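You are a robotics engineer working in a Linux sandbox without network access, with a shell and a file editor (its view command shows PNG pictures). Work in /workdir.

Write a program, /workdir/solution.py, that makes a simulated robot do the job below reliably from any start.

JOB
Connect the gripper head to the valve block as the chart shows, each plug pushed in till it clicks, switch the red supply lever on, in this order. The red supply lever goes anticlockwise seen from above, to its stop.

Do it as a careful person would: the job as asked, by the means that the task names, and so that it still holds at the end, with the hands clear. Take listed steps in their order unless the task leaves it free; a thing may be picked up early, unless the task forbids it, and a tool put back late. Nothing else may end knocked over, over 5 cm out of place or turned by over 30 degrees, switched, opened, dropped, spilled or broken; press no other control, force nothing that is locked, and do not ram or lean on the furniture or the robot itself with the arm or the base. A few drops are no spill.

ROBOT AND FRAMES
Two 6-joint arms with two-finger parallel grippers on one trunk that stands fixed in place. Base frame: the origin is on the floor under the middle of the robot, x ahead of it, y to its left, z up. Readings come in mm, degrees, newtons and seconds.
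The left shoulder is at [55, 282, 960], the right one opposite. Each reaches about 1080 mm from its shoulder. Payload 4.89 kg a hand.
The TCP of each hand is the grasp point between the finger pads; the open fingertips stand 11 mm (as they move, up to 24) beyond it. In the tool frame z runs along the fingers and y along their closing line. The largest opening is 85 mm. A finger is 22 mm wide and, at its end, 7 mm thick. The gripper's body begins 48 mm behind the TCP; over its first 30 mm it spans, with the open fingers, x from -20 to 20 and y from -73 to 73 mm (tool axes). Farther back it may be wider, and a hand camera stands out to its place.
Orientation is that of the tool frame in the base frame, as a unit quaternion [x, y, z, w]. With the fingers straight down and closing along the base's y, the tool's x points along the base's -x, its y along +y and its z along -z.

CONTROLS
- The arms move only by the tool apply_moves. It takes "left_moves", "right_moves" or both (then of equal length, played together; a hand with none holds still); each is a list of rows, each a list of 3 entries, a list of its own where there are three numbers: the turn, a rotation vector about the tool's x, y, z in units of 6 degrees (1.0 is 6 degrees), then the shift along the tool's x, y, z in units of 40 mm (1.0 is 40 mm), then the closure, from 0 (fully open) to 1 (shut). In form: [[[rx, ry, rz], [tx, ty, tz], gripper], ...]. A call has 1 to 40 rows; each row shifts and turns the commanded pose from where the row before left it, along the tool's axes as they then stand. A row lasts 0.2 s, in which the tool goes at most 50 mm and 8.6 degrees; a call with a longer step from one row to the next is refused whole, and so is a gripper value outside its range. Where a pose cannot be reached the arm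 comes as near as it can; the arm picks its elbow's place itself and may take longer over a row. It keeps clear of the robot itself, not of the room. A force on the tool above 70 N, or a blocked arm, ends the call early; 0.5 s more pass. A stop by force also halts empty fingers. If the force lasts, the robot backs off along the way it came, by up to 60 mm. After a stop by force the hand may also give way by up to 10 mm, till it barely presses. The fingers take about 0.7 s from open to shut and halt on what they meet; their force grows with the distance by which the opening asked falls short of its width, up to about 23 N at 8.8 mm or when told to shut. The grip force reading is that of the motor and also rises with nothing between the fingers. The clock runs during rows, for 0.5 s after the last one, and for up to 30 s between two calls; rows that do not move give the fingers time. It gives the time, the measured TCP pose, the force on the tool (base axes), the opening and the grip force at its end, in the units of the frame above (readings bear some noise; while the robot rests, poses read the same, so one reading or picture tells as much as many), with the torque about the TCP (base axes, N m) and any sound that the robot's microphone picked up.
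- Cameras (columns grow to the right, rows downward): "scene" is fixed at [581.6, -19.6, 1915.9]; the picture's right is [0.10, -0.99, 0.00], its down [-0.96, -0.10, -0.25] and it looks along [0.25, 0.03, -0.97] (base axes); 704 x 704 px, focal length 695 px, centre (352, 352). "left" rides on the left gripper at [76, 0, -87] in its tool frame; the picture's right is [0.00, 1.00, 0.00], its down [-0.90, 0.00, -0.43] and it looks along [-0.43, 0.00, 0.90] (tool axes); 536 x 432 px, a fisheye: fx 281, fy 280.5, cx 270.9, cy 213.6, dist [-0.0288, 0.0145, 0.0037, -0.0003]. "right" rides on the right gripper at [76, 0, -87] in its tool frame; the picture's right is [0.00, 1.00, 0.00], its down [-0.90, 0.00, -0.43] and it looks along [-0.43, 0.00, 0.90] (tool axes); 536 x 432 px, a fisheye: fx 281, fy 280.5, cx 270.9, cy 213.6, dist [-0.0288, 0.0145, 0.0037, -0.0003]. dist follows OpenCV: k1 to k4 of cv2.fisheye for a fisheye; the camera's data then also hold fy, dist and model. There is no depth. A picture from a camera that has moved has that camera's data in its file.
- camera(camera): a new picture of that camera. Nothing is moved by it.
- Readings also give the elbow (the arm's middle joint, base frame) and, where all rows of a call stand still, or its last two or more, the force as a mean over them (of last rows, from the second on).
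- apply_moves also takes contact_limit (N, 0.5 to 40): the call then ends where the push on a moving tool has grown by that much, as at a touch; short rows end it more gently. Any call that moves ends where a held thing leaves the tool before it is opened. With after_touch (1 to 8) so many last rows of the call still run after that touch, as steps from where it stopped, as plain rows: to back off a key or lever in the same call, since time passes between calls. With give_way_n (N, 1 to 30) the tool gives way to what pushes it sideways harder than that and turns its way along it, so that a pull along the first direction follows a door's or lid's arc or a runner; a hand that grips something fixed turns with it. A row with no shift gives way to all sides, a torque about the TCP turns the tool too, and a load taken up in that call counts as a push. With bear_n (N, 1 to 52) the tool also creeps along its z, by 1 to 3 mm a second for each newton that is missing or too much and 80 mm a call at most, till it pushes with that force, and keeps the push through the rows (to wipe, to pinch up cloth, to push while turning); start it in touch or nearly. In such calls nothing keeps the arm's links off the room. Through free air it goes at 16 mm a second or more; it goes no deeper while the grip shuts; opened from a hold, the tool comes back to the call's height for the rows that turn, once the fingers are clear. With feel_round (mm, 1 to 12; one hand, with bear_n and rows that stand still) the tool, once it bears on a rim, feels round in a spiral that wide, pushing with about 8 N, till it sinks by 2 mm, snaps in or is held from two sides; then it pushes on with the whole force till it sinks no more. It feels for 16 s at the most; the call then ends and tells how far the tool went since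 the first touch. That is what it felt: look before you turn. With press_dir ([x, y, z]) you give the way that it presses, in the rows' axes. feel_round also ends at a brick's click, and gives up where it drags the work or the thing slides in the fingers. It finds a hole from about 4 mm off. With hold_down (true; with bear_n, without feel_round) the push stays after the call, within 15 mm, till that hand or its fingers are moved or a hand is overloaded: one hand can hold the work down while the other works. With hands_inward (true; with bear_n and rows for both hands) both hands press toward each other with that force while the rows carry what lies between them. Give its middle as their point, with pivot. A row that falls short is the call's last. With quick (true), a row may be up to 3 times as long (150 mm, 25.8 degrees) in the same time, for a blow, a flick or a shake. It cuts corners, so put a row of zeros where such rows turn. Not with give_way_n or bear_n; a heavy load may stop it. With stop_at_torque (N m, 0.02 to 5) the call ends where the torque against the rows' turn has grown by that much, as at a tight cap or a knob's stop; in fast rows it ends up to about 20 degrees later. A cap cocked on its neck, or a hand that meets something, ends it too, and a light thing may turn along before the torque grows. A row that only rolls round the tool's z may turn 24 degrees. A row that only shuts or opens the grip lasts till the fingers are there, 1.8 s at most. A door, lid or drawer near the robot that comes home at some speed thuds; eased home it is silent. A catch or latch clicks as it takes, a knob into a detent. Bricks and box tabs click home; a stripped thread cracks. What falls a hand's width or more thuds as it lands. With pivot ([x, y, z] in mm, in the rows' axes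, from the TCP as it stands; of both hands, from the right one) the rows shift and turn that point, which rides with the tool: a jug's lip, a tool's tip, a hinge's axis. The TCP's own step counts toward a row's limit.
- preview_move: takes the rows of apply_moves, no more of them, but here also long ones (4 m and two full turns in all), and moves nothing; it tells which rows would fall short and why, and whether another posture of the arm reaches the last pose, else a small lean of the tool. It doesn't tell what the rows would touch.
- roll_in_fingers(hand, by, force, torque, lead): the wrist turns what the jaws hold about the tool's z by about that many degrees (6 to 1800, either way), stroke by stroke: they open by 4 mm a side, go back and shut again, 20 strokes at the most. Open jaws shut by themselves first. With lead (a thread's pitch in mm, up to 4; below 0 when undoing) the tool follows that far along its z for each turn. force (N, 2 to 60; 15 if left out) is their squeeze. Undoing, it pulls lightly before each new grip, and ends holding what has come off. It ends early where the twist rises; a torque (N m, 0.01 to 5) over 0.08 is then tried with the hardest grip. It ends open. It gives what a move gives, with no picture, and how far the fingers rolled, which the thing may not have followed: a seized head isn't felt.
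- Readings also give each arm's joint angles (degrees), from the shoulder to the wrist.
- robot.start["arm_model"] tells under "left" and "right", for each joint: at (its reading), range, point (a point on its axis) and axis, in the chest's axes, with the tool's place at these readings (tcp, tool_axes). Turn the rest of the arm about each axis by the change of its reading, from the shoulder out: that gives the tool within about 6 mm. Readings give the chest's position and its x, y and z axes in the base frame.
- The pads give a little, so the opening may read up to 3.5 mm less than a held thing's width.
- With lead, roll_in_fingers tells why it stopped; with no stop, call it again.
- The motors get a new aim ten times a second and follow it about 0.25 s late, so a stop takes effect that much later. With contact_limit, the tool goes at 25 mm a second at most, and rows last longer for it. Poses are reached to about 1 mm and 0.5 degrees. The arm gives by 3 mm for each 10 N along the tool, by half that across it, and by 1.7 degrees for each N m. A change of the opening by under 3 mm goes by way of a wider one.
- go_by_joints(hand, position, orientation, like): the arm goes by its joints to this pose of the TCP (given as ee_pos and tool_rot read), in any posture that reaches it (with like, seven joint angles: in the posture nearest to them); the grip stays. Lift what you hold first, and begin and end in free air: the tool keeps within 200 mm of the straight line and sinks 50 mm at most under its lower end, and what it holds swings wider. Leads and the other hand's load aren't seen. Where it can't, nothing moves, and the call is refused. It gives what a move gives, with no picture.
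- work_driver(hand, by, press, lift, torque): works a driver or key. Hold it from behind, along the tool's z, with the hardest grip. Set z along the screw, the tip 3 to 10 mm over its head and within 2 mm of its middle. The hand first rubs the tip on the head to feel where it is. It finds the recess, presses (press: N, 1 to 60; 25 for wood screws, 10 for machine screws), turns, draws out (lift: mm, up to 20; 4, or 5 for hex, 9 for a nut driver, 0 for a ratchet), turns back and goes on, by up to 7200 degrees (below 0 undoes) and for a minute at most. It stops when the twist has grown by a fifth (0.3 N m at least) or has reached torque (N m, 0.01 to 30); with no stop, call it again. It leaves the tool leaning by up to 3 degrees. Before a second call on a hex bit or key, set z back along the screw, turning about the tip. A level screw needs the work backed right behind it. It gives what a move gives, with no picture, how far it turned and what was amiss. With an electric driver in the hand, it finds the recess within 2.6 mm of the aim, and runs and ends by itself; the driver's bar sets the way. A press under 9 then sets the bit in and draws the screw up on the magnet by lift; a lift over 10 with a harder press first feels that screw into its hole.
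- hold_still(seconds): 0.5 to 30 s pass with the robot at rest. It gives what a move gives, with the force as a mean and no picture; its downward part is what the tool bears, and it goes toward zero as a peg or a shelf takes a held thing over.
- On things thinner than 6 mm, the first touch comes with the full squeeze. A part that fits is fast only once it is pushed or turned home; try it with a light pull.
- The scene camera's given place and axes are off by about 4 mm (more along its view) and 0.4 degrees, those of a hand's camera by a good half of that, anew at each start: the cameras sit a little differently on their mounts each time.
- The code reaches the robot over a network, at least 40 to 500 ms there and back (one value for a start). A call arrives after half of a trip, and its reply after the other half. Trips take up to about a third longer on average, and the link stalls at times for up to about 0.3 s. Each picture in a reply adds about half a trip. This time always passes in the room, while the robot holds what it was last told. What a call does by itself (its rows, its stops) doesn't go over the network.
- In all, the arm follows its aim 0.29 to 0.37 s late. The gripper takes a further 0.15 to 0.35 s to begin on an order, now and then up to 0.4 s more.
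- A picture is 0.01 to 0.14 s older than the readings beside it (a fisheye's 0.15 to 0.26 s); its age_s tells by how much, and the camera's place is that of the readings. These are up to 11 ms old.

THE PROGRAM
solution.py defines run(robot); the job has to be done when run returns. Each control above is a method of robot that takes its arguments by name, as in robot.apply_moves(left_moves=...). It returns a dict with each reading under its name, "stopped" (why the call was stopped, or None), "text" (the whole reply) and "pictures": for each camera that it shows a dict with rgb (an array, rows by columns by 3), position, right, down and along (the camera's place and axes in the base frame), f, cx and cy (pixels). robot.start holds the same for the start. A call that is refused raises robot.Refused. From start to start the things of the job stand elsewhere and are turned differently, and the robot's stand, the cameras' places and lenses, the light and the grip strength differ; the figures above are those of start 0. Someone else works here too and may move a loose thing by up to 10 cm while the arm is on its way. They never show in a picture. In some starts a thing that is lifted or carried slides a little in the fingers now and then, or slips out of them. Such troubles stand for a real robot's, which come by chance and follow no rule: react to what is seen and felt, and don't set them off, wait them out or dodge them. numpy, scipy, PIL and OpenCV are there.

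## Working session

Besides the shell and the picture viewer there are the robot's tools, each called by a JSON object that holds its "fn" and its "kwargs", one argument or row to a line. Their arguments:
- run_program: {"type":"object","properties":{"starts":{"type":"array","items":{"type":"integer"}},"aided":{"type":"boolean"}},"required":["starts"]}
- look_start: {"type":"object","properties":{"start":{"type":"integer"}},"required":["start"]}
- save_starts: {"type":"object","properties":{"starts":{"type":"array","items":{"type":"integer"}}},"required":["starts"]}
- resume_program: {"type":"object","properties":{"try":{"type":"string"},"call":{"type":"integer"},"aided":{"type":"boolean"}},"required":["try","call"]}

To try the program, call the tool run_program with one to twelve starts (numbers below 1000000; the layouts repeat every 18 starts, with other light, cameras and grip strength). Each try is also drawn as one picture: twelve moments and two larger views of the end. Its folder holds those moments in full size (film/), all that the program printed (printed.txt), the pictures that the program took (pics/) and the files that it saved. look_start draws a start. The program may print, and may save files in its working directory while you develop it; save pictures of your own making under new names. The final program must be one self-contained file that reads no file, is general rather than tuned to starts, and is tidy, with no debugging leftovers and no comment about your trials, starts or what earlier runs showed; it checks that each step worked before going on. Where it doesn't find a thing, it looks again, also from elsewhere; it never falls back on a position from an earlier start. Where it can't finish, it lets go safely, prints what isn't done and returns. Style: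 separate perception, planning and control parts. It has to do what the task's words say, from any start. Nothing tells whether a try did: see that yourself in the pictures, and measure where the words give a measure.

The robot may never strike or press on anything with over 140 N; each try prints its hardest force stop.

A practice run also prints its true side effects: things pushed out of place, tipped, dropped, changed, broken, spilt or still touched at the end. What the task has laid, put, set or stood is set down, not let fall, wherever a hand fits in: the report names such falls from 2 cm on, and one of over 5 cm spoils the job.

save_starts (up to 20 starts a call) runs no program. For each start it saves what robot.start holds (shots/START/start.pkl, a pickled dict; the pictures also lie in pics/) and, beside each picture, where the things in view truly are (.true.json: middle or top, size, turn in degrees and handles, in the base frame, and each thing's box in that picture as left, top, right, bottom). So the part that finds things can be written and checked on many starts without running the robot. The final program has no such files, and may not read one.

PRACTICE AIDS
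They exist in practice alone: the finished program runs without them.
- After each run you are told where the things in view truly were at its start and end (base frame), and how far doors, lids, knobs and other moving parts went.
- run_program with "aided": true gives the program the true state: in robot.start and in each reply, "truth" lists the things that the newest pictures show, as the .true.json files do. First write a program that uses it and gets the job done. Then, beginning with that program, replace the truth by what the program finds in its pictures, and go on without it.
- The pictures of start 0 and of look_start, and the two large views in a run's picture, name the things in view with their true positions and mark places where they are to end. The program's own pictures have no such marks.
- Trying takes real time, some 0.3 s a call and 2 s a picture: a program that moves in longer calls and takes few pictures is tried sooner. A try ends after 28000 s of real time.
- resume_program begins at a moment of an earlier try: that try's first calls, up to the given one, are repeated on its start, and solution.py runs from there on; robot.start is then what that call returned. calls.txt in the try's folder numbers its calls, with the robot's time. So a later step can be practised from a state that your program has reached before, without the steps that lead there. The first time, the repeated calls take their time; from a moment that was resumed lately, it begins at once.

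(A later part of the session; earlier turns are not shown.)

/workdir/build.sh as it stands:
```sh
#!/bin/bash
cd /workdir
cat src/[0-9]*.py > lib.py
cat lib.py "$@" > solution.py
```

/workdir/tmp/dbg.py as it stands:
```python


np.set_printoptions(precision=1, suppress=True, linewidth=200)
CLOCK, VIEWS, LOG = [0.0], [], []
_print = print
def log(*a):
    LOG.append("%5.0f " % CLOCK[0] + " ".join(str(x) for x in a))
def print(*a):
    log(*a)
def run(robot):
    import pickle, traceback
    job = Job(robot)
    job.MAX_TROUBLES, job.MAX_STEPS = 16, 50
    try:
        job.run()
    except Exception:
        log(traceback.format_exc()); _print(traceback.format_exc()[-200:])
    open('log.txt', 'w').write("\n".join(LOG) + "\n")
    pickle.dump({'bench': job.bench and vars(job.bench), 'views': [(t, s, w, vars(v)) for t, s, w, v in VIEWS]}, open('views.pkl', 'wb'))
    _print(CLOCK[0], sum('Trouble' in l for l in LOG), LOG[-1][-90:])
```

```bash
cd /workdir; cat src/40_control.py
```

```text
# ======================================================================================
# Control
# ======================================================================================

class Trouble(Exception):
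    """A step did not go as planned."""


class Arm:
    """One arm.  Its aim is kept as a position with the yaw and tilt of tool_axes().

    The options in guard go with every move that doesn't set them itself.
    """

    ROW_SECONDS = 0.2
    ROW_TURN = 8.0
    ROWS_PER_CALL = 40
    SWING_ROWS = 6

    def __init__(self, robot, side):
        self.robot, self.side = robot, side
        self.kinematics = Kinematics(robot.start, side)
        self.mount = np.zeros(6)
        self.heard = ""
        self.guard = {}
        self.yaw = 0.0
        self._read(robot.start)
        self._adopt_reading()
        self.closure = 0.0

    def _read(self, reply):
        self.position = np.array(reply[f"{self.side}_ee_pos"], float)
        self.axes = Rotation.from_quat(reply[f"{self.side}_tool_rot"]).as_matrix()
        self.force = np.array(reply[f"{self.side}_contact_force"], float)  #DBG
        self.width = float(reply[f"{self.side}_grip_width"])
        self.stopped = reply["stopped"]
        self.heard += " ".join(line for line in reply["text"].splitlines() if line.startswith("heard"))
        CLOCK[0] = reply["time_s"]  #DBG
        if self.stopped: log("   STOP", str(self.stopped)[:110])  #DBG

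    def _adopt_reading(self):
        self.aim, self.aim_axes = self.position.copy(), self.axes.copy()
        self.yaw += wrap(bearing(np.cross(self.axes[:, 1], UP)) - self.yaw)
        self.tilt = np.degrees(np.arcsin(self.axes[:, 2] @ heading(self.yaw)))

    def _send(self, rows, **options):
        self._read(self.robot.apply_moves(**{f"{self.side}_moves": rows}, **options))

    def _poses(self, waypoints, speed, steady):
        """One pose a row.  Averaging them over one swing keeps a hanging lead steady."""
        poses = [np.r_[self.aim, self.yaw, self.tilt]]
        for goal in map(np.hstack, waypoints):
            count = max(np.linalg.norm(goal[:3] - poses[-1][:3]) / (speed * self.ROW_SECONDS),
                        np.linalg.norm(goal[3:] - poses[-1][3:]) / (self.ROW_TURN - 1.0), 1.0)
            poses += list(np.linspace(poses[-1], goal, int(np.ceil(count)) + 1)[1:])
        if steady:
            padded = np.array(poses[:1] * (self.SWING_ROWS - 1) + poses + poses[-1:] * (self.SWING_ROWS - 1))
            poses = [padded[k:k + self.SWING_ROWS].mean(axis=0) for k in range(len(padded) - self.SWING_ROWS + 1)]
        return [np.r_[self.kinematics.nearest(pose[:3], *pose[3:], 2.0), pose[3:]] for pose in poses[1:]]

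    def follow(self, waypoints, speed=220.0, settle=0, steady=False, **options):
        """Goes through (position, yaw, tilt) waypoints; False where the move ended early."""
        poses = self._poses(waypoints, speed, steady)
        poses += poses[-1:] * settle
        for first in range(0, len(poses), self.ROWS_PER_CALL):
            rows, passed = [], []
            position, axes = self.aim, self.aim_axes
            for pose in poses[first:first + self.ROWS_PER_CALL]:
                turn = Rotation.from_matrix(axes.T @ tool_axes(*pose[3:])).as_rotvec(degrees=True)
                turn *= min(1.0, self.ROW_TURN / (np.linalg.norm(turn) + 1e-9))
                step = pose[:3] - position
                step *= min(1.0, 49.0 / (np.linalg.norm(step) + 1e-9))
                rows.append([(turn / 6.0).round(6).tolist(), (axes.T @ step / 40.0).round(6).tolist(), self.closure])
                position, axes = position + step, axes @ Rotation.from_rotvec(turn, degrees=True).as_matrix()
                passed.append(np.r_[position, pose[3:]])
            self._send(rows, **{**self.guard, **options})
            if self.stopped or np.linalg.norm(self.position - position) > 15.0:
                if not self.stopped: log("   ended early:", self.position, position)  #DBG
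                self.yaw = min(passed, key=lambda pose: np.linalg.norm(pose[:3] - self.position)
                               + abs(wrap(pose[3] - bearing(np.cross(self.axes[:, 1], UP)))))[3]
                self._adopt_reading()
                return False
            self.aim, self.aim_axes, (self.yaw, self.tilt) = position, axes, passed[-1][3:]
        return True

    def go(self, waypoints, **options):
        if not self.follow(waypoints, **options):
            raise Trouble(f"the {self.side} arm's move ended early: {self.stopped or 'out of reach'}")

    def shift(self, step, **options):
        return self.slide([self.aim + step], **options)

    def slide(self, positions, **options):
        """Goes through positions without turning."""
        return self.follow([(position, self.yaw, self.tilt) for position in positions], **options)

    def trim(self, goal, tolerance, yaw):
        """Takes out what the measured position misses of the goal, beyond a tolerance (along yaw, across, up)."""
        for _ in range(3):
            miss = (goal - self.position) @ turned(yaw)
            if np.all(np.abs(miss) < tolerance):
                break
            self.shift(turned(yaw) @ (miss * (np.abs(miss) > 0.5 * np.asarray(tolerance))), settle=1)

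    def aim_fingers(self, width):
        """Sets the opening that the fingers take during the next move."""
        self.closure = float(np.clip(1.0 - width / FULL_OPENING, 0.0, 1.0))

    def open_to(self, width):
        self.aim_fingers(width)
        self._send([[[0.0, 0.0, 0.0], [0.0, 0.0, 0.0], self.closure]])

    @property
    def holding(self):
        return self.closure == 1.0 and self.width > 6.0

    def look(self):
        view = View(self.robot.camera(camera=self.side)["pictures"][self.side]).remounted(self.mount)
        view.tool = (self.position, self.axes)  #DBG
        VIEWS.append((CLOCK[0], self.side, self.width, view))  #DBG
        return view


@dataclass
class Held:
    """A plug in the fingers: its middle in the tool frame, and the hand's tilt at which it is level."""
    source: Grasp
    middle: np.ndarray
    tilt: float

    @property
    def axes(self):
        return tool_axes(0.0, self.tilt).T

    @property
    def tip(self):
        return self.middle + PLUG_TIP * self.axes[:, 0]


class Hands:
    """Both arms, of which one works at a time, and what they can do with plugs."""

    REST = (330.0, 430.0, 1150.0)
    CLEAR_HEIGHT = 260.0
    TUGS = ((5.0, 0.0, 0.0), (8.0, 50.0, 30.0), (12.0, 20.0, -60.0), (18.0, 50.0, 30.0), (28.0, 20.0, 0.0))
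    GAUGE_SPOTS = ((-130.0, 0.0), (-150.0, 25.0), (-150.0, -25.0), (-175.0, 0.0))
    PROBES = tuple(itertools.product((0.0, -2.2, 2.2), (0.0, -2.4, 2.4, -4.8, 4.8)))

    def __init__(self, robot):
        self.arms = {side: Arm(robot, side) for side in SIDES}
        self.arm = None
        self.bench = None
        self.held = None

    def way_to(self, position, yaw, tilt):
        """Waypoints to a pose, by way of a height that clears the blocks."""
        arm, safe = self.arm, self.bench.table_z + SAFE_HEIGHT
        way = [(position, yaw, tilt)]
        if position[2] < safe:
            way.insert(0, (np.r_[position[:2], safe], yaw, tilt))
        if arm.aim[2] < safe:
            way.insert(0, (np.r_[arm.aim[:2], safe], arm.yaw, arm.tilt))
        return way

    def travel(self, position, yaw, tilt):
        self.arm.go(self.way_to(position, yaw, tilt), settle=1)

    def rest(self):
        """Takes the arm at work up and out of the way, as far as it gets."""
        if self.arm:
            arm, spot = self.arm, mirrored(self.arm.side, self.REST)
            height = max(arm.aim[2], self.bench.table_z + SAFE_HEIGHT) if self.bench else arm.aim[2]
            if not arm.follow([(np.r_[arm.aim[:2], height], arm.yaw, arm.tilt), (spot, 0.0, 0.0)], settle=1):
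                arm.follow([(spot, 0.0, 0.0)], settle=1)
            self.arm = None

    def use(self, side):
        if self.arm is not self.arms[side]:
            self.rest()
            self.arm = self.arms[side]

    def view_from(self, side, spot, yaw=0.0, tilt=0.0, direct=False):
        """A picture with the open hand at a place in the bench frame, or as near as it gets."""
        self.use(side)
        yaw += self.bench.yaw
        position = self.arm.kinematics.nearest(self.bench.world(spot), yaw, tilt, 8.0)
        self.arm.aim_fingers(FULL_OPENING)
        if direct:
            self.arm.go([(position, yaw, tilt)], settle=1)
        else:
            self.travel(position, yaw, tilt)
        return self.arm.look()

    def let_go(self):
        """Opens the fingers a little and draws them up, gently, in case a cable has caught on them."""
        arm, top = self.arm, self.bench.table_z + self.CLEAR_HEIGHT
        self.held, arm.guard = None, {}
        if arm.closure == 1.0 or arm.width < 20.0:
            arm.open_to(max(arm.width, 14.0) + 10.0)
        for tug, opening, twist in self.TUGS:
            rise = top - arm.aim[2]
            if rise < 1.0 or arm.shift(rise * UP, speed=25.0, contact_limit=tug) or not arm.stopped:
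                return
            log("   snagged at", self.bench.local(arm.position), arm.force)  #DBG
            room = arm.aim[2] - self.bench.table_z - SAFE_HEIGHT
            if room > 0.0:
                arm.aim_fingers(opening)
                arm.follow([(arm.aim - min(room, 40.0) * UP, arm.yaw + twist, arm.tilt)], speed=40.0)

    def lower_onto(self, grasp, tolerance=(2.0, 2.5, 0.8)):
        arm = self.arm
        arm.go([grasp.raised(25.0), grasp.raised(16.0)], speed=120.0, settle=1)
        log("   above", arm.position - arm.aim, Rotation.from_matrix(arm.axes.T @ arm.aim_axes).as_rotvec(degrees=True))  #DBG
        arm.shift(grasp.position - arm.position, speed=20.0, contact_limit=8.0)
        log("   lowered", self.bench.local(arm.position) - self.bench.local(grasp.position), arm.force, arm.stopped)  #DBG
        if arm.position[2] > grasp.position[2] + 4.5:
            raise Trouble("the fingers met something above the table")
        if not arm.stopped:
            arm.trim(grasp.position, tolerance, grasp.yaw)

    def grip(self, grasp, **options):
        """From above a plug, takes hold of it."""
        arm = self.arm
        arm.aim_fingers(grasp.opening)
        self.lower_onto(grasp, **options)
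        arm.open_to(0.0)
        log("   shut", arm.width, arm.force)  #DBG
        if not 11.5 < arm.width < 15.5:
            raise Trouble(f"the fingers shut to {arm.width:.0f} mm, which is not a plug's width")
        offset = self.bench.world(grasp.plug.centre) - arm.position
        offset -= (offset @ arm.axes[:, 1]) * arm.axes[:, 1]
        self.held = Held(grasp, arm.axes.T @ offset, grasp.tilt)

    def take(self, grasp, tug):
        """From above a plug, picks it up.  Where a tug is given, so hard a pull on the plug ends a move."""
        arm = self.arm
        self.grip(grasp)
        arm.guard = {"contact_limit": tug} if tug else {}
        arm.go([(arm.aim + 45.0 * UP, arm.yaw, arm.tilt)], speed=80.0)
        self.check_grip()

    def grip_in_port(self, name, gap):
        """Takes hold of the plug in a port, where it stands out by a gap."""
        plug, bench = seated_plug(name, gap), self.bench
        self.use(side_of(plug.centre))
        position = bench.world(plug.centre + grip_offset(10.0) - [1.0, 0.0, 3.0])
        grasp = Grasp(self.arm.side, plug, position, bench.yaw, tilt=10.0, twist=0.0, cost=0.0)
        self.arm.aim_fingers(grasp.opening)
        self.travel(*grasp.raised(HOVER))
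        self.grip(grasp, tolerance=(1.5, 0.6, 0.6))

    def press_home(self, name, gap):
        """Pushes the plug in a port in as far as it goes."""
        self.grip_in_port(name, gap)
        self.arm.heard = ""  #DBG
        self.arm.shift((gap + 5.0) * heading(self.bench.yaw), speed=8.0, settle=2, contact_limit=22.0)
        log("   pressed", name, "gap %.1f depth %.1f" % (gap, self.depth()), self.arm.force @ turned(self.bench.yaw), self.arm.heard)  #DBG
        self.leave_in()

    def pull_out(self, name, gap):
        """Draws the plug out of a port; False where it holds too fast and was left in."""
        self.grip_in_port(name, gap)
        free = self.arm.shift(-30.0 * heading(self.bench.yaw), speed=12.0, contact_limit=22.0)
        log("   pulled", free, self.depth(), self.arm.force @ turned(self.bench.yaw), self.arm.heard)  #DBG
        if not free:
            self.leave_in()
        return free

    def check_grip(self):
        if not self.arm.holding:
            raise Trouble("the plug has slipped out of the fingers")

    def see_held(self, with_pin):
        self.check_grip()
        arm, held = self.arm, self.held
        middle, axes = arm.position + arm.axes @ held.middle, arm.axes @ held.axes
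        return seat_in_hand(arm.look(), held.source.plug.kind, middle, axes, with_pin)

    def gauge(self, name):
        """Measures how the plug sits in the fingers, against the bare table before a port."""
        arm, held, seats = self.arm, self.held, []
        for ahead, left in self.GAUGE_SPOTS:
            spot = self.place_for(held.middle, [ahead, PORT_Y[name] + left, 60.0], 0.0)
            way = [(spot + 50.0 * UP, self.bench.yaw, 0.0)] * (not seats) + [(spot, self.bench.yaw, 0.0)]
            arm.go(way, speed=130.0, settle=1)
            seats.append(self.see_held(with_pin=True))
            log("   gauge", seats[-1] and (seats[-1].shift[:2], round(seats[-1].pitch, 1), round(seats[-1].doubt, 3)), arm.width)  #DBG
            if seats[-1] and seats[-1].doubt < 0.025:
                break
        seat = min(filter(None, seats), key=lambda seat: seat.doubt, default=None)
        if seat and seat.doubt > 0.06:
            seat = self.see_held(with_pin=False)
        if not seat:
            raise Trouble("the plug can't be made out in the fingers")
        held.middle = held.middle + held.axes @ seat.shift
        held.tilt -= seat.pitch
        slide = (held.middle @ held.axes + grip_offset(held.tilt))[0]
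        if not (-6.0 < slide < 9.0 and -11.0 < held.tilt < 52.0):
            raise Trouble("the plug has slid too far in the fingers")

    def lift_free(self, over, hang_pose, **options):
        """Raises the held lead over a bench point, till it hangs clear of the table."""
        arm, bench = self.arm, self.bench
        yaw, tilt = hang_pose[1:]
        high = bench.world([min(over[0], 120.0), np.clip(over[1], -330.0, 330.0), HANG_HEIGHT])
        high = arm.kinematics.nearest(high, yaw, 35.0, 10.0)
        lean = next(t for t in (tilt, tilt + 10.0, 35.0) if t >= 35.0 or arm.kinematics.reaches(high, yaw, t))
        low = np.r_[arm.aim[:2], max(arm.aim[2], bench.table_z + SAFE_HEIGHT)]
        arm.go([(low, arm.yaw, arm.tilt), (high, yaw, lean)], speed=140.0, steady=True, **options)
        arm.guard = {}

    def lay(self, hang_pose, towards):
        """Lays the hanging plug down, on an arc towards a port that keeps the cable from buckling."""
        arm, bench = self.arm, self.bench
        position, yaw, tilt = hang_pose
        start, end = bench.local(position) * [1.0, 1.0, 0.0], np.array([-55.0, PORT_Y[towards], 0.0])
        way, span = heading(bearing(end - start)), min(np.linalg.norm(end - start), 280.0)
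        alongs = np.linspace(0.0, 0.93 * span, 7)
        heights = 20.0 + np.sqrt((LEAD_LENGTH + 20.0 - 0.22 * alongs) ** 2 - alongs ** 2)
        arc = [(bench.world(start + along * way + height * UP), yaw, tilt) for along, height in zip(alongs, heights)]
        arc.append((bench.world(start + span * way + 220.0 * UP), bench.yaw, 0.0))
        arm.go([hang_pose, (arc[0][0] + 10.0 * UP, yaw, tilt)], speed=120.0, steady=True, settle=15)
        arm.go(arc, speed=60.0, steady=True, settle=2)

    def place_for(self, point, spot, tilt):
        """Where the TCP is when a point of the tool frame is at a bench point and the hand faces the ports."""
        return self.bench.world(spot) - tool_axes(self.bench.yaw, tilt) @ point

    def depth(self):
        """How far the held plug's tip is past the ports' mouths."""
        return self.bench.local(self.arm.position + self.arm.axes @ self.held.tip)[0]

    def insert(self, name):
        """Carries the held plug to a port, pushes it in and lets go; False where it wasn't heard to click."""
        arm = self.arm
        for _ in range(3):
            self.gauge(name)
            if self.feel_in(name):
                clicked = "snap" in arm.heard
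                self.leave_in()
                return clicked
            arm.go([(arm.aim - (self.depth() + 25.0) * heading(self.bench.yaw), arm.yaw, arm.tilt)], speed=25.0)
        raise Trouble(f"the plug doesn't go into port {name}")

    def feel_in(self, name):
        """Feels for the port with the plug's tip, and pushes it in; True once it is in.

        The camera can't tell how far along its line of sight the tip is.  A tip that meets
        the face later than expected is nearer to the camera, so higher, and is aimed lower.
        """
        arm, bench, held = self.arm, self.bench, self.held
        forward = heading(bench.yaw)

        def at(depth, left, up, tilt):
            return self.place_for(held.tip, [depth, PORT_Y[name] + left, PORT_Z + up], tilt)

        tilts = np.clip(held.tilt, 0.0, 42.0) + np.arange(0.0, 13.0, 3.0)
        tilt = next((t for t in tilts if arm.kinematics.reaches(at(SEATED_DEPTH + 5.0, 0, 0, t), bench.yaw, t, 4.0)),
                    tilts[-1])
        arm.go([(at(-45.0, 0, 14.0, tilt), bench.yaw, tilt), (at(-16.0, 0, 0, tilt), bench.yaw, tilt)], speed=110.0)
        probes, face, drift = list(self.PROBES), 0.0, np.zeros(3)
        for _ in range(9):
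            left, up = min(probes, key=lambda probe: np.hypot(1.25 * probe[0], probe[1] + 0.8 * face))
            probes.remove((left, up))
            goal = at(face - 6.0, left, up, tilt)
            arm.go([(goal + drift, bench.yaw, tilt)], speed=40.0, settle=1)
            arm.trim(goal, [1.5, 0.5, 0.5], bench.yaw)
            drift = arm.aim - goal
            arm.shift((face + 4.0 - self.depth()) * forward, speed=9.0, settle=2, contact_limit=8.0)
            log("   probe", left, up, "tip", bench.local(arm.position + arm.axes @ held.tip) - [0, PORT_Y[name], PORT_Z], arm.force @ turned(bench.yaw), "tilt %.0f" % tilt)  #DBG
            self.check_grip()
            if self.depth() > face + 2.0 and self.push_home(name, face):
                return True
            face = np.clip(self.depth(), -6.0, 5.5)
            arm.shift((face - 4.0 - self.depth()) * forward, speed=30.0)
        return False

    def push_home(self, name, face):
        """Pushes the plug in from the port's mouth; True where it has clicked or is at least half way in."""
        arm, bench, held = self.arm, self.bench, self.held
        beyond_home = [face + SEATED_DEPTH + 4.5 - PLUG_TIP, PORT_Y[name], PORT_Z - 0.8 * face]
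        goal = self.place_for(held.middle, beyond_home, arm.tilt)
        step = (goal - arm.position) @ turned(bench.yaw) * [1.0, 0.0, 0.7]
        arm.heard = ""
        if arm.shift(turned(bench.yaw) @ step, speed=8.0, settle=2, contact_limit=24.0) and "snap" not in arm.heard:
            log("   further from %.1f" % self.depth(), arm.force @ turned(bench.yaw))  #DBG
            arm.shift(3.0 * heading(bench.yaw), speed=8.0, settle=2, contact_limit=12.0)
        log("   pushed depth %.1f" % self.depth(), arm.force @ turned(bench.yaw), arm.heard)  #DBG
        if "snap" in arm.heard:
            return True
        seat = self.see_held(with_pin=False)
        log("   seen", seat and seat.shift, self.depth())  #DBG
        return seat is not None and self.depth() + seat.shift[0] > face + 6.0

    def leave_in(self):
        """Lets go of a plug in its port.  The fingers open before the hand draws back."""
        arm = self.arm
        self.held, arm.guard = None, {}
        arm.open_to(24.0)
        arm.shift(-3.0 * heading(self.bench.yaw), speed=30.0)
        self.let_go()

    def set_down(self, spot, yaw):
        """Lays the held plug on the table at a bench point, or short of it where its cable holds it back."""
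        arm, tilt = self.arm, np.clip(self.held.tilt, 0.0, 40.0)
        position = self.bench.world(spot) - tool_axes(yaw, tilt) @ self.held.middle
        arm.follow(self.way_to(position + 18.0 * UP, yaw, tilt), speed=25.0, contact_limit=10.0)
        arm.shift((position[2] + 0.5 - arm.aim[2]) * UP, speed=15.0, contact_limit=5.0)
        self.let_go()

    def put_back(self):
        """Lays the held plug down where it was taken from."""
        grasp = self.held.source
        self.arm.follow([grasp.raised(45.0), grasp.raised(1.0)], speed=25.0, contact_limit=8.0)
        self.let_go()

    def drag_cable(self, grasp, way, tug):
        """From above a cable, pinches it and draws it through bench points, till it takes more than a tug."""
        arm, bench = self.arm, self.bench
        self.lower_onto(grasp)
        arm.shift(-4.0 * UP, speed=6.0, contact_limit=2.5)
        arm.open_to(0.0)
        log("   pinched", arm.width, arm.force)  #DBG
        if arm.width < 1.2:
            raise Trouble("the fingers missed the cable")
        start, offset = arm.aim, arm.aim - bench.world(grasp.plug.centre)
        if not arm.slide(bench.world(way) + offset, speed=25.0, contact_limit=tug):
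            passed = np.linspace(start, np.r_[arm.aim[:2], start[2]], 11)[:9]
            end = [start, *passed[box_distance(bench.local(passed), FIXED_BOXES) > 80.0]][-1]
            arm.slide([np.r_[end[:2], arm.aim[2]], end + 18.0 * UP], speed=25.0, contact_limit=7.0)
        self.let_go()

    def push_lever(self, stroke, tilt):
        """Pushes the handle round with the shut fingers, the last stretch slowly till its stop is felt."""
        arm, yaw = self.arm, self.bench.yaw
        arm.aim_fingers(0.0)
        self.travel(stroke[0] + 22.0 * UP, yaw, tilt)
        arm.go([(stroke[0], yaw, tilt)], speed=15.0, contact_limit=6.0)
        if arm.follow([(spot, yaw, tilt) for spot in stroke[1:-5]], speed=15.0, contact_limit=20.0):
            log("   lever", self.bench.local(arm.position), arm.force @ turned(yaw), arm.heard)  #DBG
            arm.follow([(spot, yaw, tilt) for spot in stroke[-5:]], speed=5.0, settle=2, contact_limit=12.0)
        log("   lever", self.bench.local(arm.position), arm.force @ turned(yaw), arm.heard)  #DBG
        back = arm.position - 5.0 * heading(yaw + 90.0)
        arm.go([(back, yaw, tilt), (back + 60.0 * UP, yaw, tilt)], speed=60.0)
```

```bash
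cd /workdir; cat src/30_planning.py; cat tmp/sum.sh tmp/lg.sh tmp/ed1.py
```

```text
# ======================================================================================
# Planning
# ======================================================================================

SIDES = {"left": 1.0, "right": -1.0}
TILT_COST = {10.0: 0.0, 0.0: 0.5, 20.0: 0.6, 30.0: 2.0, 40.0: 4.0}
TWIST_COST = {0.0: 0.0, -12.0: 1.5, 12.0: 1.5, -24.0: 4.0, 24.0: 4.0}
TABLE_CLEARANCE = 1.5
FINGER_SOLES = lattice(np.arange(-16.0, 11.0, 2.0), np.r_[-23:-11:2, 13:24:2], [0.0])
HOVER, SAFE_HEIGHT = 70.0, 175.0
HANG_HEIGHT, HANG_SETBACK, LANDING_DRIFT = LEAD_LENGTH + 130.0, 65.0, 33.0


@dataclass
class Grasp:
    """A pose of the hand in the base frame at which it takes hold of a plug or a cable."""
    side: str
    plug: Plug
    position: np.ndarray
    yaw: float
    tilt: float
    twist: float
    cost: float

    @property
    def opening(self):
        return 26.0 + 0.4 * abs(self.twist)

    def raised(self, height):
        return self.position + height * UP, self.yaw, self.tilt


def mirrored(side, spot):
    """A spot given for the left side, on either side."""
    return np.array(spot, float) * [1.0, SIDES[side], 1.0]


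def hand_hull(opening):
    """Points on the outside of the hand, in the tool frame."""
    half = opening / 2.0
    sections = [(24, 11, half + 7), (5, 11, half + 10), (-13, 12, half + 14), (-27, 18, half + 32),
                (-45, 20, 0.6 * half + 47), (-63, 20, 0.3 * half + 61), (-85, 38, 0.3 * half + 55),
                (-120, 42, 42), (-170, 45, 45), (-230, 60, 60)]
    rim = [(i, j) for i, j in itertools.product((-1, -0.5, 0, 0.5, 1), repeat=2) if max(abs(i), abs(j)) == 1]
    camera = CAMERA_IN_TOOL + lattice([-25, 0, 22], [-24, 0, 24], [-35, 8])
    return np.vstack([[(i * x, j * y, z) for z, x, y in sections for i, j in rim], camera])


def grip_offset(tilt):
    """The TCP from the middle of a plug that lies on the table: (along the plug, 0, up)."""
    c, s = np.cos(np.radians(tilt)), np.sin(np.radians(tilt))
    return np.array([8.0 - FINGER_REACH * s - FINGER_HALF_WIDTH * c, 0.0,
                     TABLE_CLEARANCE + FINGER_REACH * c + FINGER_HALF_WIDTH * s - PLUG_RADIUS])


def exposure(plug, ports=PORT_Y):
    """How much of a loose lead, judged by one plug, would be buried by cables between these ports."""
    points = np.array([plug.along(offset) for offset in (0.0, 0.0, -50.0, -100.0, -150.0)])
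    span = [PORT_Y[name] for name in ports]
    outside = np.maximum(points[:, 1] - max(span), min(span) - points[:, 1])
    return float(np.mean(ramp(-outside, -70.0, -10.0) * (points[:, 0] < 10.0)))


def overhang(spots, seated):
    """What speaks against a plug lying at each spot, for the cables that come down from the ports near it."""
    cables = [((-120.0, PORT_Y[name], 0.0), (0.0, PORT_Y[name], PORT_Z)) for name in seated]
    return np.maximum(105.0 - box_distance(spots, cables), 0.0) / 25.0 if cables else 0.0


def drag_way(pinch, plug, goal):
    """The way of a pinched place of a cable, for its plug to trail behind it to a goal."""
    trail = np.linalg.norm(pinch - plug.centre)
    end = goal + heading(bearing(goal - plug.centre)) * trail
    end[:2] = np.clip(end[:2], TABLE_LOW + 75.0, TABLE_HIGH - 75.0)
    if abs(end[1]) < 280.0:
        end[0] = min(end[0], -90.0)
    past_blocks = box_distance(np.linspace(pinch, end, 20), BLOCK_BOXES).min() < 70.0
    lift = (170.0 if past_blocks else 110.0 if trail < 100.0 else 60.0) * UP
    return [pinch + lift, 0.3 * pinch + 0.7 * end + lift, end + 70.0 * UP, end + 12.0 * UP]


@dataclass
class Landing:
    """The port that a held lead goes into first, a spot for its far plug, and the pose for hanging it there."""
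    port: str
    spot: np.ndarray
    pose: tuple
    cost: float


class Planner:
    """Chooses which plug goes next, in which hand, and where a lead's other end is laid."""

    def __init__(self, bench, table, kinematics):
        self.bench, self.table, self.kinematics = bench, table, kinematics
        self.setbacks = []

    def clearance(self, position, grasp, seated):
        """How near the hand, turned and opened for a grasp, comes to the fixture at a position."""
        hull = self.bench.local(position + hand_hull(grasp.opening) @ tool_axes(grasp.yaw, grasp.tilt).T)
        return box_distance(hull, BLOCK_BOXES[1:] + CHART_BOXES + [WALL_BOX] + seated_boxes(seated)).min()

    def failures_at(self, spot, radius):
        return sum(np.linalg.norm(old.plug.centre - spot) < radius for old in self.setbacks)

    def hover(self, grasp):
        return self.kinematics[grasp.side].nearest(grasp.position + HOVER * UP, grasp.yaw, grasp.tilt, 8.0)

    def grasp(self, side, plug, tilt, twist, seated, margin=1.5):
        """The grasp with this tilt and this twist from the plug's axis, or None."""
        position = self.bench.world(plug.centre + turned(plug.yaw + twist) @ grip_offset(tilt))
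        yaw = wrap(self.bench.yaw + plug.yaw + twist)
        for yaw in (yaw, yaw - 360.0 * np.sign(yaw)):
            if self.kinematics[side].reaches(position + 25.0 * UP, yaw, tilt, 4.0 + margin):
                break
        else:
            return None
        grasp = Grasp(side, plug, position, yaw, tilt, twist, TILT_COST[tilt] + TWIST_COST[twist])
        clearance = min(self.clearance(spot, grasp, seated) for spot in (position, self.hover(grasp)))
        soles = plug.centre + FINGER_SOLES @ turned(plug.yaw + twist).T
        if clearance < 2.0 + margin or box_distance(soles - [0, 0, 4], BLOCK_BOXES[:1]).min() <= margin:
            return None
        if any(other.distance(soles).min() < 3.0 for other in self.table.fresh() if not other.matches(plug)):
            return None
        grasp.cost += max(20.0 - clearance, 0.0) / 5.0
        grasp.cost += 14.0 * self.table.clutter_at(soles).mean() + 10.0 * self.table.crowding(plug)
        grasp.cost += sum(1.5 + 1.5 * (old.tilt == tilt and old.twist == twist) for old in self.setbacks
                          if np.linalg.norm(old.plug.centre - plug.centre) < 25.0)
        return grasp

    def grasps(self, plug, seated, twists=TWIST_COST):
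        """All grasps on a plug, the best first; none where it has been tried too often."""
        if self.failures_at(plug.centre, 15.0) >= 3:
            return []
        options = (self.grasp(side, plug, tilt, twist, seated)
                   for side, tilt, twist in itertools.product(SIDES, TILT_COST, twists))
        return sorted((grasp for grasp in options if grasp), key=lambda grasp: grasp.cost)

    def refit(self, grasp, plug, seated):
        """The grasp, fitted to a closer view of its plug, or None."""
        options = (self.grasp(grasp.side, plug, grasp.tilt, twist, seated, 0.0) for twist in TWIST_COST)
        return min((option for option in options if option and abs(option.yaw - grasp.yaw) < 45.0),
                   key=lambda option: option.cost, default=None)

    def can_insert(self, side, name, tilt):
        seat = self.bench.world(np.array([6.0 - SEATED_DEPTH, PORT_Y[name], PORT_Z + 20.0]) + grip_offset(tilt))
        return self.kinematics[side].reaches(seat, self.bench.yaw, tilt, 6.0)

    def hang_pose(self, grasp, spot, port, swing):
        """The pose at which the far plug of the held lead hangs, to be laid at a spot on the way to a port; or None."""
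        touch_down = np.array([spot[0], spot[1] + np.copysign(LANDING_DRIFT, spot[1] - PORT_Y[port]), 0.0])
        position = self.bench.world(touch_down + HANG_SETBACK * heading(swing) + HANG_HEIGHT * UP)
        yaw = self.bench.yaw + swing
        return next(((position, yaw, tilt) for tilt in (15.0, 25.0, 35.0, 45.0)
                     if tilt > grasp.tilt and self.kinematics[grasp.side].reaches(position, yaw, tilt)), None)

    def occupancy(self, spots):
        """What speaks against laying a plug at each spot, for the things that lie there."""
        plugs = sum(np.exp(-np.sum((spots - plug.centre) ** 2, axis=1) / 70.0 ** 2) for plug in self.table.plugs
                    if self.table.clutter_at(plug.centre[None])[0] > 0.0)
        return 20.0 * self.table.clutter_at(spots, 22.0) + 3.0 * plugs

    def spot_aside(self, plug):
        """A free place beside the blocks to draw a loose plug to."""
        aside = np.copysign(np.arange(290.0, 351.0, 20.0), plug.centre[1])
        spots = lattice(np.arange(-80.0, 61.0, 20.0), aside, [PLUG_RADIUS])
        return spots[np.argmin(self.occupancy(spots) + np.abs(spots[:, 0]) / 100.0)]

    def open_spots(self, near, low, high, seated):
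        """Places before the blocks, between two distances from a point, and what speaks against each."""
        spots = lattice(np.arange(-165.0, -64.0, 10.0), np.arange(-360.0, 361.0, 15.0), [PLUG_RADIUS])
        span = np.linalg.norm(spots[:, :2] - near[:2], axis=1)
        cost = (self.occupancy(spots) + overhang(spots, seated) + np.maximum(110.0 - edge_distance(spots), 0.0) / 20.0
                + np.maximum(100.0 - box_distance(spots, BLOCK_BOXES), 0.0) / 12.0 + np.maximum(low - span, 0.0) / 20.0)
        order = [k for k in np.argsort(cost) if span[k] <= high]
        return spots[order], cost[order]

    def openings(self, grasp, pairs):
        """The (first, second) ports that a lead in this grasp can be begun with."""
        return [(first, second) for pair in pairs for first, second in (pair, pair[::-1])
                if PORT_KIND[first] == grasp.plug.kind and self.can_insert(grasp.side, first, grasp.tilt)]

    def landing(self, grasp, pairs, seated, swing, tried):
        """The best landing for the held lead, away from the spots tried; or None.  Long spans go before short ones."""
        best = None
        for first, second in self.openings(grasp, pairs):
            tail = np.array([-40.0, PORT_Y[first], PLUG_RADIUS])
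            spots, costs = self.open_spots(tail, 195.0, 300.0, seated)
            costs += sum(2.0 * exposure(plug, (first, second)) for plug in self.table.plugs)
            costs += sum(1.5 * np.exp(-np.sum((spots - old) ** 2, axis=1) / 50.0 ** 2) for old in tried)
            costs -= abs(PORT_Y[first] - PORT_Y[second]) / 100.0
            poses = ((k, self.hang_pose(grasp, spots[k], first, swing))
                     for k in np.argsort(costs) if not best or costs[k] < best.cost)
            for k, pose in itertools.islice(((k, pose) for k, pose in poses if pose), 0, 24, 2):
                laid = Plug(PORT_KIND[first], spots[k], bearing(spots[k] - tail))
                onward = [option.cost for option in self.grasps(laid, seated, (0.0, -12.0, 12.0))
                          if self.can_insert(option.side, second, option.tilt)]
                landing = Landing(first, spots[k], pose, costs[k] + min(onward, default=8.0))
                best = landing if not best or landing.cost < best.cost else best
        return best

    def resting_place(self, side, tilt, other_end, seated):
        """(spot, yaw of the hand) for putting a plug down without its cable going over the table's edge."""
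        spots, costs = self.open_spots(other_end, 200.0, 265.0, seated)
        for k in np.argsort(costs + np.abs(spots[:, 1]) / 120.0 + np.abs(spots[:, 0] + 100.0) / 20.0):
            yaw = self.bench.yaw + np.copysign(75.0, spots[k, 1] - other_end[1])
            if self.kinematics[side].reaches(self.bench.world(spots[k] + 90.0 * UP), yaw, tilt):
                return spots[k], yaw
        return np.array([-100.0, 0.6 * other_end[1], PLUG_RADIUS]), self.bench.yaw

    def first_grasp(self, pairs, seated, side_at_work):
        """The best grasp on a loose lead for one of the pairs, or None.  Leads that cables would bury go first."""
        grasps = [grasp for plug in self.table.fresh() for grasp in self.grasps(plug, seated)]
        grasps.sort(key=lambda grasp: grasp.cost + (grasp.side != side_at_work) + (grasp.plug.kind == AIR)
                    - 7.0 * exposure(grasp.plug))
        return next((grasp for grasp in grasps if self.openings(grasp, pairs)), None)

    def second_grasp(self, plug, port, seated, side_at_work):
        """The best grasp on a lead's free end; one that reaches the port goes before any other."""
        def cost(grasp):
            reaches = self.can_insert(grasp.side, port, grasp.tilt)
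            return grasp.cost + 0.5 * (grasp.side != side_at_work) + 10.0 * (not reaches)

        return min(self.grasps(plug, seated), key=cost, default=None)

    def risk(self, onward, first, second, seated):
        """What speaks against leaving a lead's free end where it lies while its other plug goes into the first port."""
        spot = onward.plug.centre
        return (0.5 * overhang(spot, seated) + max(65.0 - edge_distance(spot), 0.0) / 6.0
                + max(160.0 - np.linalg.norm((spot - seated_tail(first))[:2]), 0.0) / 12.0
                + 10.0 * (not self.can_insert(onward.side, second, onward.tilt)))

    def cable_grasp(self, kind, course, seated):
        """The best grasp on a cable, near the start of its course of bench points, or None."""
        options = []
        for k in range(7, len(course) - 1):
            spot, yaw = np.r_[course[k], PLUG_RADIUS], bearing(course[k + 1] - course[k - 2])
            if edge_distance(spot) > 3.0 and self.table.clutter_at(course[k - 4:k + 1]).mean() > 0.35:
                options += [(grasp.cost + k / 15.0, grasp) for way in (0.0, 180.0)
                            for grasp in self.grasps(Plug(kind, spot, wrap(yaw + way)), seated, (0.0,))[:1]]
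        return min(options, key=lambda option: option[0])[1] if options else None

    def lever_stroke(self, angle, tilt):
        """Places of the TCP, from behind the handle round to a little past its stop."""
        c, s = np.cos(np.radians(tilt)), np.sin(np.radians(tilt))
        fingertips = np.array([FINGER_REACH * s, 0.0, -FINGER_REACH * c - FINGER_HALF_WIDTH * s])
        stroke = []
        for turn in np.arange(12.0, angle - 18.0, -6.0)[::-1]:
            push = heading(turn + 90.0)
            standoff = 6.0 + FINGER_HALF_WIDTH * abs(push[0]) + FINGER_THICKNESS * abs(push[1])
            stroke.append(LEVER_PIVOT + 31.0 * heading(turn) - standoff * push - 6.0 * UP - fingertips)
        return self.bench.world(stroke)

    def reaches_lever(self, side, tilt):
        stroke = self.lever_stroke(-90.0, tilt)
        return all(self.kinematics[side].reaches(spot + 30.0 * UP, self.bench.yaw, tilt) for spot in stroke)
#!/bin/bash
# sum.sh run : compact one line per insertion + all anomalies
python3 - "$@" <<'P'
import re,sys,glob
for f in sorted(sum((glob.glob(f'/workdir/runs/{p}*/log.txt') for p in sys.argv[1:]),[])):
    print('==',f.split('/')[-2]); cur=''
    for l in open(f):
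        l=re.sub(r'np.float\d+|array','',l); l=re.sub(r' +',' ',l).strip()
        t=l.split(' ')[0]
        m=re.search(r'(LEAD|END) (\w) (\w)\w+ \[ ?(\S+) (\S+).*tilt (\d+) twist (\S+) cost (\S+)',l)
        if m:
            if cur: print(cur)
            cur=f'{t} {m[1][0]}{m[2]}{m[3]} ({float(m[4]):.0f},{float(m[5]):.0f}) t{m[6]} c{m[8]}'; continue
< truncated lines 272-369 >
... poses = ((k, self.hang_pose(grasp, spots[k], first, swing)) for k in np.argsort(costs) if not best or costs[k] < best.cost)
            for k, pose in itertools.islice(((k, pose) for k, pose in poses if pose), 0, 24, 2):
                laid = Plug(PORT_KIND[first], spots[k], bearing(spots[k] - tail))
                onward = [g.cost for g in self.grasps(laid, seated, (0.0, -12.0, 12.0)) if self.can_insert(g.side, second, g.tilt)]
                landing = Landing(first, spots[k], pose, costs[k] + min(onward, default=8.0))
                best = landing if not best or landing.cost < best.cost else best
        return best

    def resting_place(self, side, tilt, other_end, seated):
        """(spot, yaw of the hand) for putting a plug down without its cable going over the table's edge."""
        spots, costs = self.open_spots(other_end, 200.0, 265.0, seated)
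        for k in np.argsort(costs + np.abs(spots[:, 1]) / 120.0 + np.abs(spots[:, 0] + 100.0) / 20.0):
            yaw = self.bench.yaw + np.copysign(75.0, spots[k, 1] - other_end[1])
            if self.kinematics[side].reaches(self.bench.world(spots[k] + 90.0 * UP), yaw, tilt):
                return spots[k], yaw
        return np.array([-100.0, 0.6 * other_end[1], PLUG_RADIUS]), self.bench.yaw

    def first_grasp(self, pairs, seated, side_at_work):
        """The best grasp on a loose lead for one of the pairs, or None.  Leads that cables would bury go first."""
        grasps = [grasp for plug in self.table.fresh() for grasp in self.grasps(plug, seated)]
        grasps.sort(key=lambda grasp: grasp.cost + (grasp.side != side_at_work) + (grasp.plug.kind == AIR) - 7.0 * exposure(grasp.plug))
        return next((grasp for grasp in grasps if self.openings(grasp, pairs)), None)

''')
    cut(P,'    def haul_way(','    def lever_stroke(','')
    # control
    sub(C,'''    GAUGE_SPOTS =''','''    CLEAR_HEIGHT = 260.0
    GAUGE_SPOTS =''')
    cut(C,'    def let_go(','    def lower_onto(','''    def let_go(self):
        """Opens the fingers a little and draws them up, gently, in case a cable has caught on them."""
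        arm, top = self.arm, self.bench.table_z + self.CLEAR_HEIGHT
        self.held, arm.guard = None, {}
        arm.open_to(max(arm.width, 14.0) + 10.0 if arm.width < 30.0 else arm.width)
        bottom = arm.aim[2]
        for tug, opening, twist in ((5.0, 0.0, 0.0), (8.0, 50.0, 30.0), (12.0, 20.0, -60.0), (18.0, 50.0, 30.0), (28.0, 20.0, 0.0)):
            if arm.aim[2] > top or arm.shift((top - arm.aim[2]) * UP, speed=25.0, contact_limit=tug) or not arm.stopped:
                return
            log("   snagged at", self.bench.local(arm.position), arm.force)  #DBG
            if arm.aim[2] > bottom + 90.0:
                arm.aim_fingers(opening)
                arm.follow([(arm.aim - 40.0 * UP, arm.yaw + twist, arm.tilt)], speed=40.0)

''')
    sub(C,'def pull_out(self, plug):','def pull_out(self, plug, tug):')
    sub(C,'''draws it out; False where it doesn't come easily."""''','''draws it out; False where that takes more than a tug."""''')
    sub(C,'''speed=12.0, contact_limit=10.0)
''','''speed=12.0, contact_limit=tug)
        log("   pulled", free, self.depth(), arm.force @ turned(bench.yaw), arm.heard)  #DBG
''')
    cut(C,'    def lift_free(','    def lay(','''    def lift_free(self, over, hang_pose, **options):
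        """Raises the held lead over a bench point, till it hangs clear of the table."""
        arm, bench = self.arm, self.bench
        yaw, tilt = hang_pose[1:]
        high = arm.kinematics.nearest(bench.world([min(over[0], 120.0), np.clip(over[1], -330.0, 330.0), HANG_HEIGHT]), yaw, 35.0, 10.0)
        lean = next(t for t in (tilt, tilt + 10.0, 35.0) if t >= 35.0 or arm.kinematics.reaches(high, yaw, t))
        low = np.r_[arm.aim[:2], max(arm.aim[2], bench.table_z + SAFE_HEIGHT)]
        arm.go([(low, arm.yaw, arm.tilt), (high, yaw, lean)], speed=140.0, steady=True, **options)
        arm.guard = {}

''')
    sub(C,'220.0 * UP), yaw, 0.0)]','220.0 * UP), bench.yaw, 0.0)]')
    cut(C,'    def set_down(','    def put_back(','''    def set_down(self, spot, yaw):
        """Lays the held plug on the table at a bench point, or short of it where its cable holds it back."""
        arm, tilt = self.arm, np.clip(self.held.tilt, 0.0, 40.0)
        position = self.bench.world(spot) - tool_axes(yaw, tilt) @ self.held.middle
        arm.follow(self.way_to(position + 18.0 * UP, yaw, tilt), speed=25.0, contact_limit=10.0)
        arm.shift((position[2] + 0.5 - arm.aim[2]) * UP, speed=15.0, contact_limit=5.0)
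        self.let_go()

''')
    cut(C,'    def travel(','    def rest(','''    def way_to(self, position, yaw, tilt):
        """Waypoints to a pose, by way of a height that clears the blocks."""
        arm, safe = self.arm, self.bench.table_z + SAFE_HEIGHT
        way = [(position, yaw, tilt)]
        if position[2] < safe:
            way.insert(0, (np.r_[position[:2], safe], yaw, tilt))
        if arm.aim[2] < safe:
            way.insert(0, (np.r_[arm.aim[:2], safe], arm.yaw, arm.tilt))
        return way

    def travel(self, position, yaw, tilt):
        self.arm.go(self.way_to(position, yaw, tilt), settle=1)

''')
    # job
    sub(J,'''    FLANK, FRONT''','''    LAYS = ((3.0, 0.0), (3.5, 25.0), (4.0, -25.0), (5.0, 0.0), (6.0, 45.0), (7.0, -45.0))
    FLANK, FRONT''')
    sub(J,'self.drags = self.misses = 0\n        self.lever_on','self.drags = self.misses = self.retakes = 0\n        self.lever_on')
    sub(J,'''"""The free plug of the lead that is seated in a port, and the last view of it."""''','''"""The free plug of the lead that is seated in a port, or None where it can't be told from other plugs."""''')
    sub(J,'''        candidates = []
        for count, (side, spot) in enumerate(looks):''','''        candidates, alone = [], all(PORT_KIND[pair[0]] != kind for pair in self.untouched())
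        for side, spot in looks:''')
    sub(J,'''if score > (1.4 if count < 2 else 1.0 if count < len(looks) - 1 else 0.5):''','''if score > (0.5 if alone else 1.4):''')
    sub(J,'''    def find_fixture(''','''    def untouched(self):
        return [pair for pair in self.pairs if self.seated.isdisjoint(pair)]

    def find_fixture(''')
    sub(J,'gives the best plan or None','gives the best grasp or None')
    sub(J,'''            plan = self.planner.next_lead(pairs, self.seated, self.sides()[0])
            good = plan and plan[0].cost < 4.0 + 4.0 * exposure(plan[0].plug) and (spots or exposure(plan[0].plug) > urgency(SIDES) - 0.3)
''','''            grasp = self.planner.first_grasp(pairs, self.seated, self.sides()[0])
            good = grasp and grasp.cost < 4.0 + 4.0 * exposure(grasp.plug) and (spots or exposure(grasp.plug) > urgency(SIDES) - 0.3)
''')
    sub(J,'''                break
        return plan''','''                break
        return grasp''')
    sub(J,'''        self.table.plugs = [other for other in self.table.plugs if not other.matches(plug)]
''','''        self.table.take_off(plug)
''')
    cut(J,'    def awkward(','    def plug_into(','''    def draw_out(self, plug, rival):
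        """Pulls a loose plug aside by its cable, unless that is no easier than the rival grasp on the plug."""
        hands, planner = self.hands, self.planner
        outside = np.copysign(310.0, plug.centre[1])
        for spot in (plug.along(-70.0), (60.0, outside), (-100.0, outside)):
            course = trace(self.look_over(spot), plug, length=250.0)[0]
            grasp = planner.cable_grasp(plug.kind, course, self.seated)
            if grasp or rival:
                break
        if not grasp or (rival and rival.cost < grasp.cost + 2.0):
            return False
        way = planner.drag_way(grasp.plug.centre, plug, planner.spot_aside(plug))
        log("DRAG", grasp.side, grasp.plug.centre, "yaw %.0f tilt %.0f cost %.1f to" % (grasp.plug.yaw, grasp.tilt, grasp.cost), way[-1])  #DBG
        self.drags += 1
        planner.setbacks.append(grasp)
        hands.use(grasp.side)
        hands.arm.aim_fingers(20.0)
        hands.travel(planner.hover(grasp), grasp.yaw, grasp.tilt)
        self.table.disturb()
        hands.drag_cable(grasp, way, tug=7.0)
        return True

    def lay_out(self, over, **lift):
        """Lifts the held lead over a point and lays its far plug down, over again till that lies easy to take.

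        Gives the port that the held plug is to go into.
        """
        hands, planner, since = self.hands, self.planner, self.table.clock
        grasp, tried = hands.held.source, []
        for limit, swing in self.LAYS:
            landing = planner.landing(grasp, self.untouched(), self.seated, swing, tried)
            if not landing:
                continue
            hands.lift_free(over, landing.pose, **lift)
            self.other_end, second = landing.spot, self.mate(landing.port)
            hands.lay(landing.pose, landing.port)
            found = self.take_in(hands.arm.look())[1]
            plug = min((plug for plug in found if plug.kind == grasp.plug.kind and plug.since > since),
                       key=lambda plug: np.linalg.norm(plug.centre - landing.spot), default=None)
            onward = plug and planner.second_grasp(plug, second, self.seated, grasp.side)
            log("   laid", landing.spot, plug and (plug.centre - landing.spot, round(plug.yaw)), onward and round(onward.cost, 1), "for", landing.port)  #DBG
            if onward and onward.cost + planner.risk(onward, landing.port, second, self.seated) < limit + 0.5 * self.misses:
                self.other_end, self.loose_end = plug.centre, (plug.centre, since)
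                return landing.port
            tried.append(landing.spot)
            over, lift = landing.spot, {"contact_limit": self.tug()} if self.seated else {}
            if plug:
                self.table.take_off(plug)
        raise Trouble("the lead's far plug doesn't come to lie where it can be taken")

    def begin_lead(self, pairs):
        """Takes a loose lead and seats one of its plugs."""
        grasp = self.find_lead(pairs)
        if not grasp or grasp.cost > 8.0 + 4.0 * self.drags:
            wanted = [plug for plug in self.table.fresh() if any(plug.kind == PORT_KIND[pair[0]] for pair in pairs)]
            wanted.sort(key=lambda plug: plug.centre[0] + 60.0 * self.planner.failures_at(plug.along(-50.0), 60.0))
            if any(self.draw_out(plug, grasp) for plug in ([grasp.plug] if grasp else wanted)):
                return
            if not grasp:
                self.planner.setbacks.clear()
                raise Trouble("the loose leads can't be reached" if wanted else "no loose lead is in sight")
        log("LEAD", "x", grasp.side, grasp.plug.centre, "yaw %.0f tilt %.0f twist %.0f cost %.1f" % (grasp.plug.yaw, grasp.tilt, grasp.twist, grasp.cost), "plugs", len(self.table.fresh()))  #DBG
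        self.other_end = grasp.plug.along(-150.0)
        self.pick(grasp, buried=exposure(grasp.plug) > 0.2)
        self.plug_into(self.lay_out(grasp.plug.centre))

    def begin_anew(self, port):
        """Unplugs a half connected lead, to lay its free end down in a better place."""
        hands = self.hands
        log("RETAKE", port)  #DBG
        self.retakes += 1
        self.make_sure(port)
        hands.use(side_of(seated_tail(port)))
        if not hands.pull_out(Plug(PORT_KIND[port], seated_tail(port) - [PLUG_TAIL, 0.0, 0.0], 0.0), tug=22.0):
            hands.leave_in(port)
            raise Trouble(f"the plug in port {port} doesn't come out")
        self.seated.discard(port)
        self.table.disturb()
        self.other_end = self.loose_end[0]
        self.plug_into(self.lay_out((-150.0, (PORT_Y[port] + self.other_end[1]) / 2.0), contact_limit=self.tug()))

    def finish_lead(self, first, second):
        """Seats the free plug of the lead that hangs from the first port."""
        plug = self.find_loose_end(first)
        grasp = plug and self.planner.second_grasp(plug, second, self.seated, self.hands.arm.side)
        if plug:
            self.loose_end = (plug.centre, self.loose_end[1])
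        if not grasp or grasp.cost > 5.0 + 2.0 * self.retakes:
            return self.begin_anew(first)
        log("END ", second, grasp.side, grasp.plug.centre, "yaw %.0f tilt %.0f twist %.0f cost %.1f" % (grasp.plug.yaw, grasp.tilt, grasp.twist, grasp.cost))  #DBG
        self.other_end = np.array([-60.0, PORT_Y[first], PLUG_RADIUS])
        self.pick(grasp)
        self.loose_end = (np.array([-70.0, PORT_Y[second], PLUG_RADIUS]), self.table.clock)
        if not self.planner.can_insert(grasp.side, second, grasp.tilt):
            return self.put_aside()
        self.plug_into(second)
        self.retakes = 0

''')
    sub(J,'tug=min(8.0 + 1.5 * self.misses, 20.0) if may_catch else None','self.tug() if may_catch else None')
    sub(J,'''    def pick(self''','''    def tug(self):
        """The hardest pull on a lead that may be caught on others; a little more after each trouble."""
        return min(8.0 + 1.5 * self.misses, 20.0)

    def pick(self''')
    cut(J,'''            if plug.centre[0] > -SEATED_DEPTH - 2.0 if plug''','''            self.seated.discard(port)
            if self.mate''','''            if plug and plug.centre[0] > -SEATED_DEPTH - 2.0 or not plug and not self.is_empty(port):
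                return
''')
    sub(J,'''            if self.hands.insert(port) if self.hands.pull_out(plug) else self.hands.leave_in(port):
                return
''','''            seat = self.hands.insert if self.hands.pull_out(plug, tug=10.0) else self.hands.leave_in
            if seat(port):
                return
''')
    sub(J,'self.hands.held.tilt, self.other_end)','self.hands.held.tilt, self.other_end, self.seated)')
    sub(J,'''            untouched = [pair for pair in self.pairs if self.seated.isdisjoint(pair)]
''','')
    sub(J,'''            elif untouched:
                self.begin_lead(untouched)''','''            elif self.untouched():
                self.begin_lead(self.untouched())''')
    sub(P,'''    def cable_grasp(self, kind, course, penalties, seated):
        """The best grasp on a cable, given its course of bench points and a penalty for each, or None."""''','''    def risk(self, onward, first, second, seated):
        """What speaks against leaving a lead's free end where it lies while its other plug goes into the first port."""
        spot = onward.plug.centre
        return (0.5 * overhang(spot, seated) + max(65.0 - edge_distance(spot), 0.0) / 6.0
                + max(160.0 - np.linalg.norm((spot - seated_tail(first))[:2]), 0.0) / 12.0
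                + 10.0 * (not self.can_insert(onward.side, second, onward.tilt)))

    def cable_grasp(self, kind, course, seated):
        """The best grasp on a cable, near the start of its course of bench points, or None."""''')
    sub(P,'if penalties[k] < 5.0 and edge_distance','if edge_distance')
    sub(P,'grasp.cost + penalties[k]','grasp.cost + k / 15.0')
```

```bash
cd /workdir; rm -rf tmp/src_029; cp -r src tmp/src_029; ./build.sh tmp/dbg.py tmp/head.py; python3 -c "import ast;ast.parse(open('solution.py').read())"; tail -8 solution.py
```

```text
    pickle.dump({'bench': job.bench and vars(job.bench), 'views': [(t, s, w, vars(v)) for t, s, w, v in VIEWS]}, open('views.pkl', 'wb'))
    _print(CLOCK[0], sum('Trouble' in l for l in LOG), LOG[-1][-90:])

_step = Job.step
def st(self):
    if self.pairs: self.lever_on = True
    else: _step(self)
Job.step = st
```

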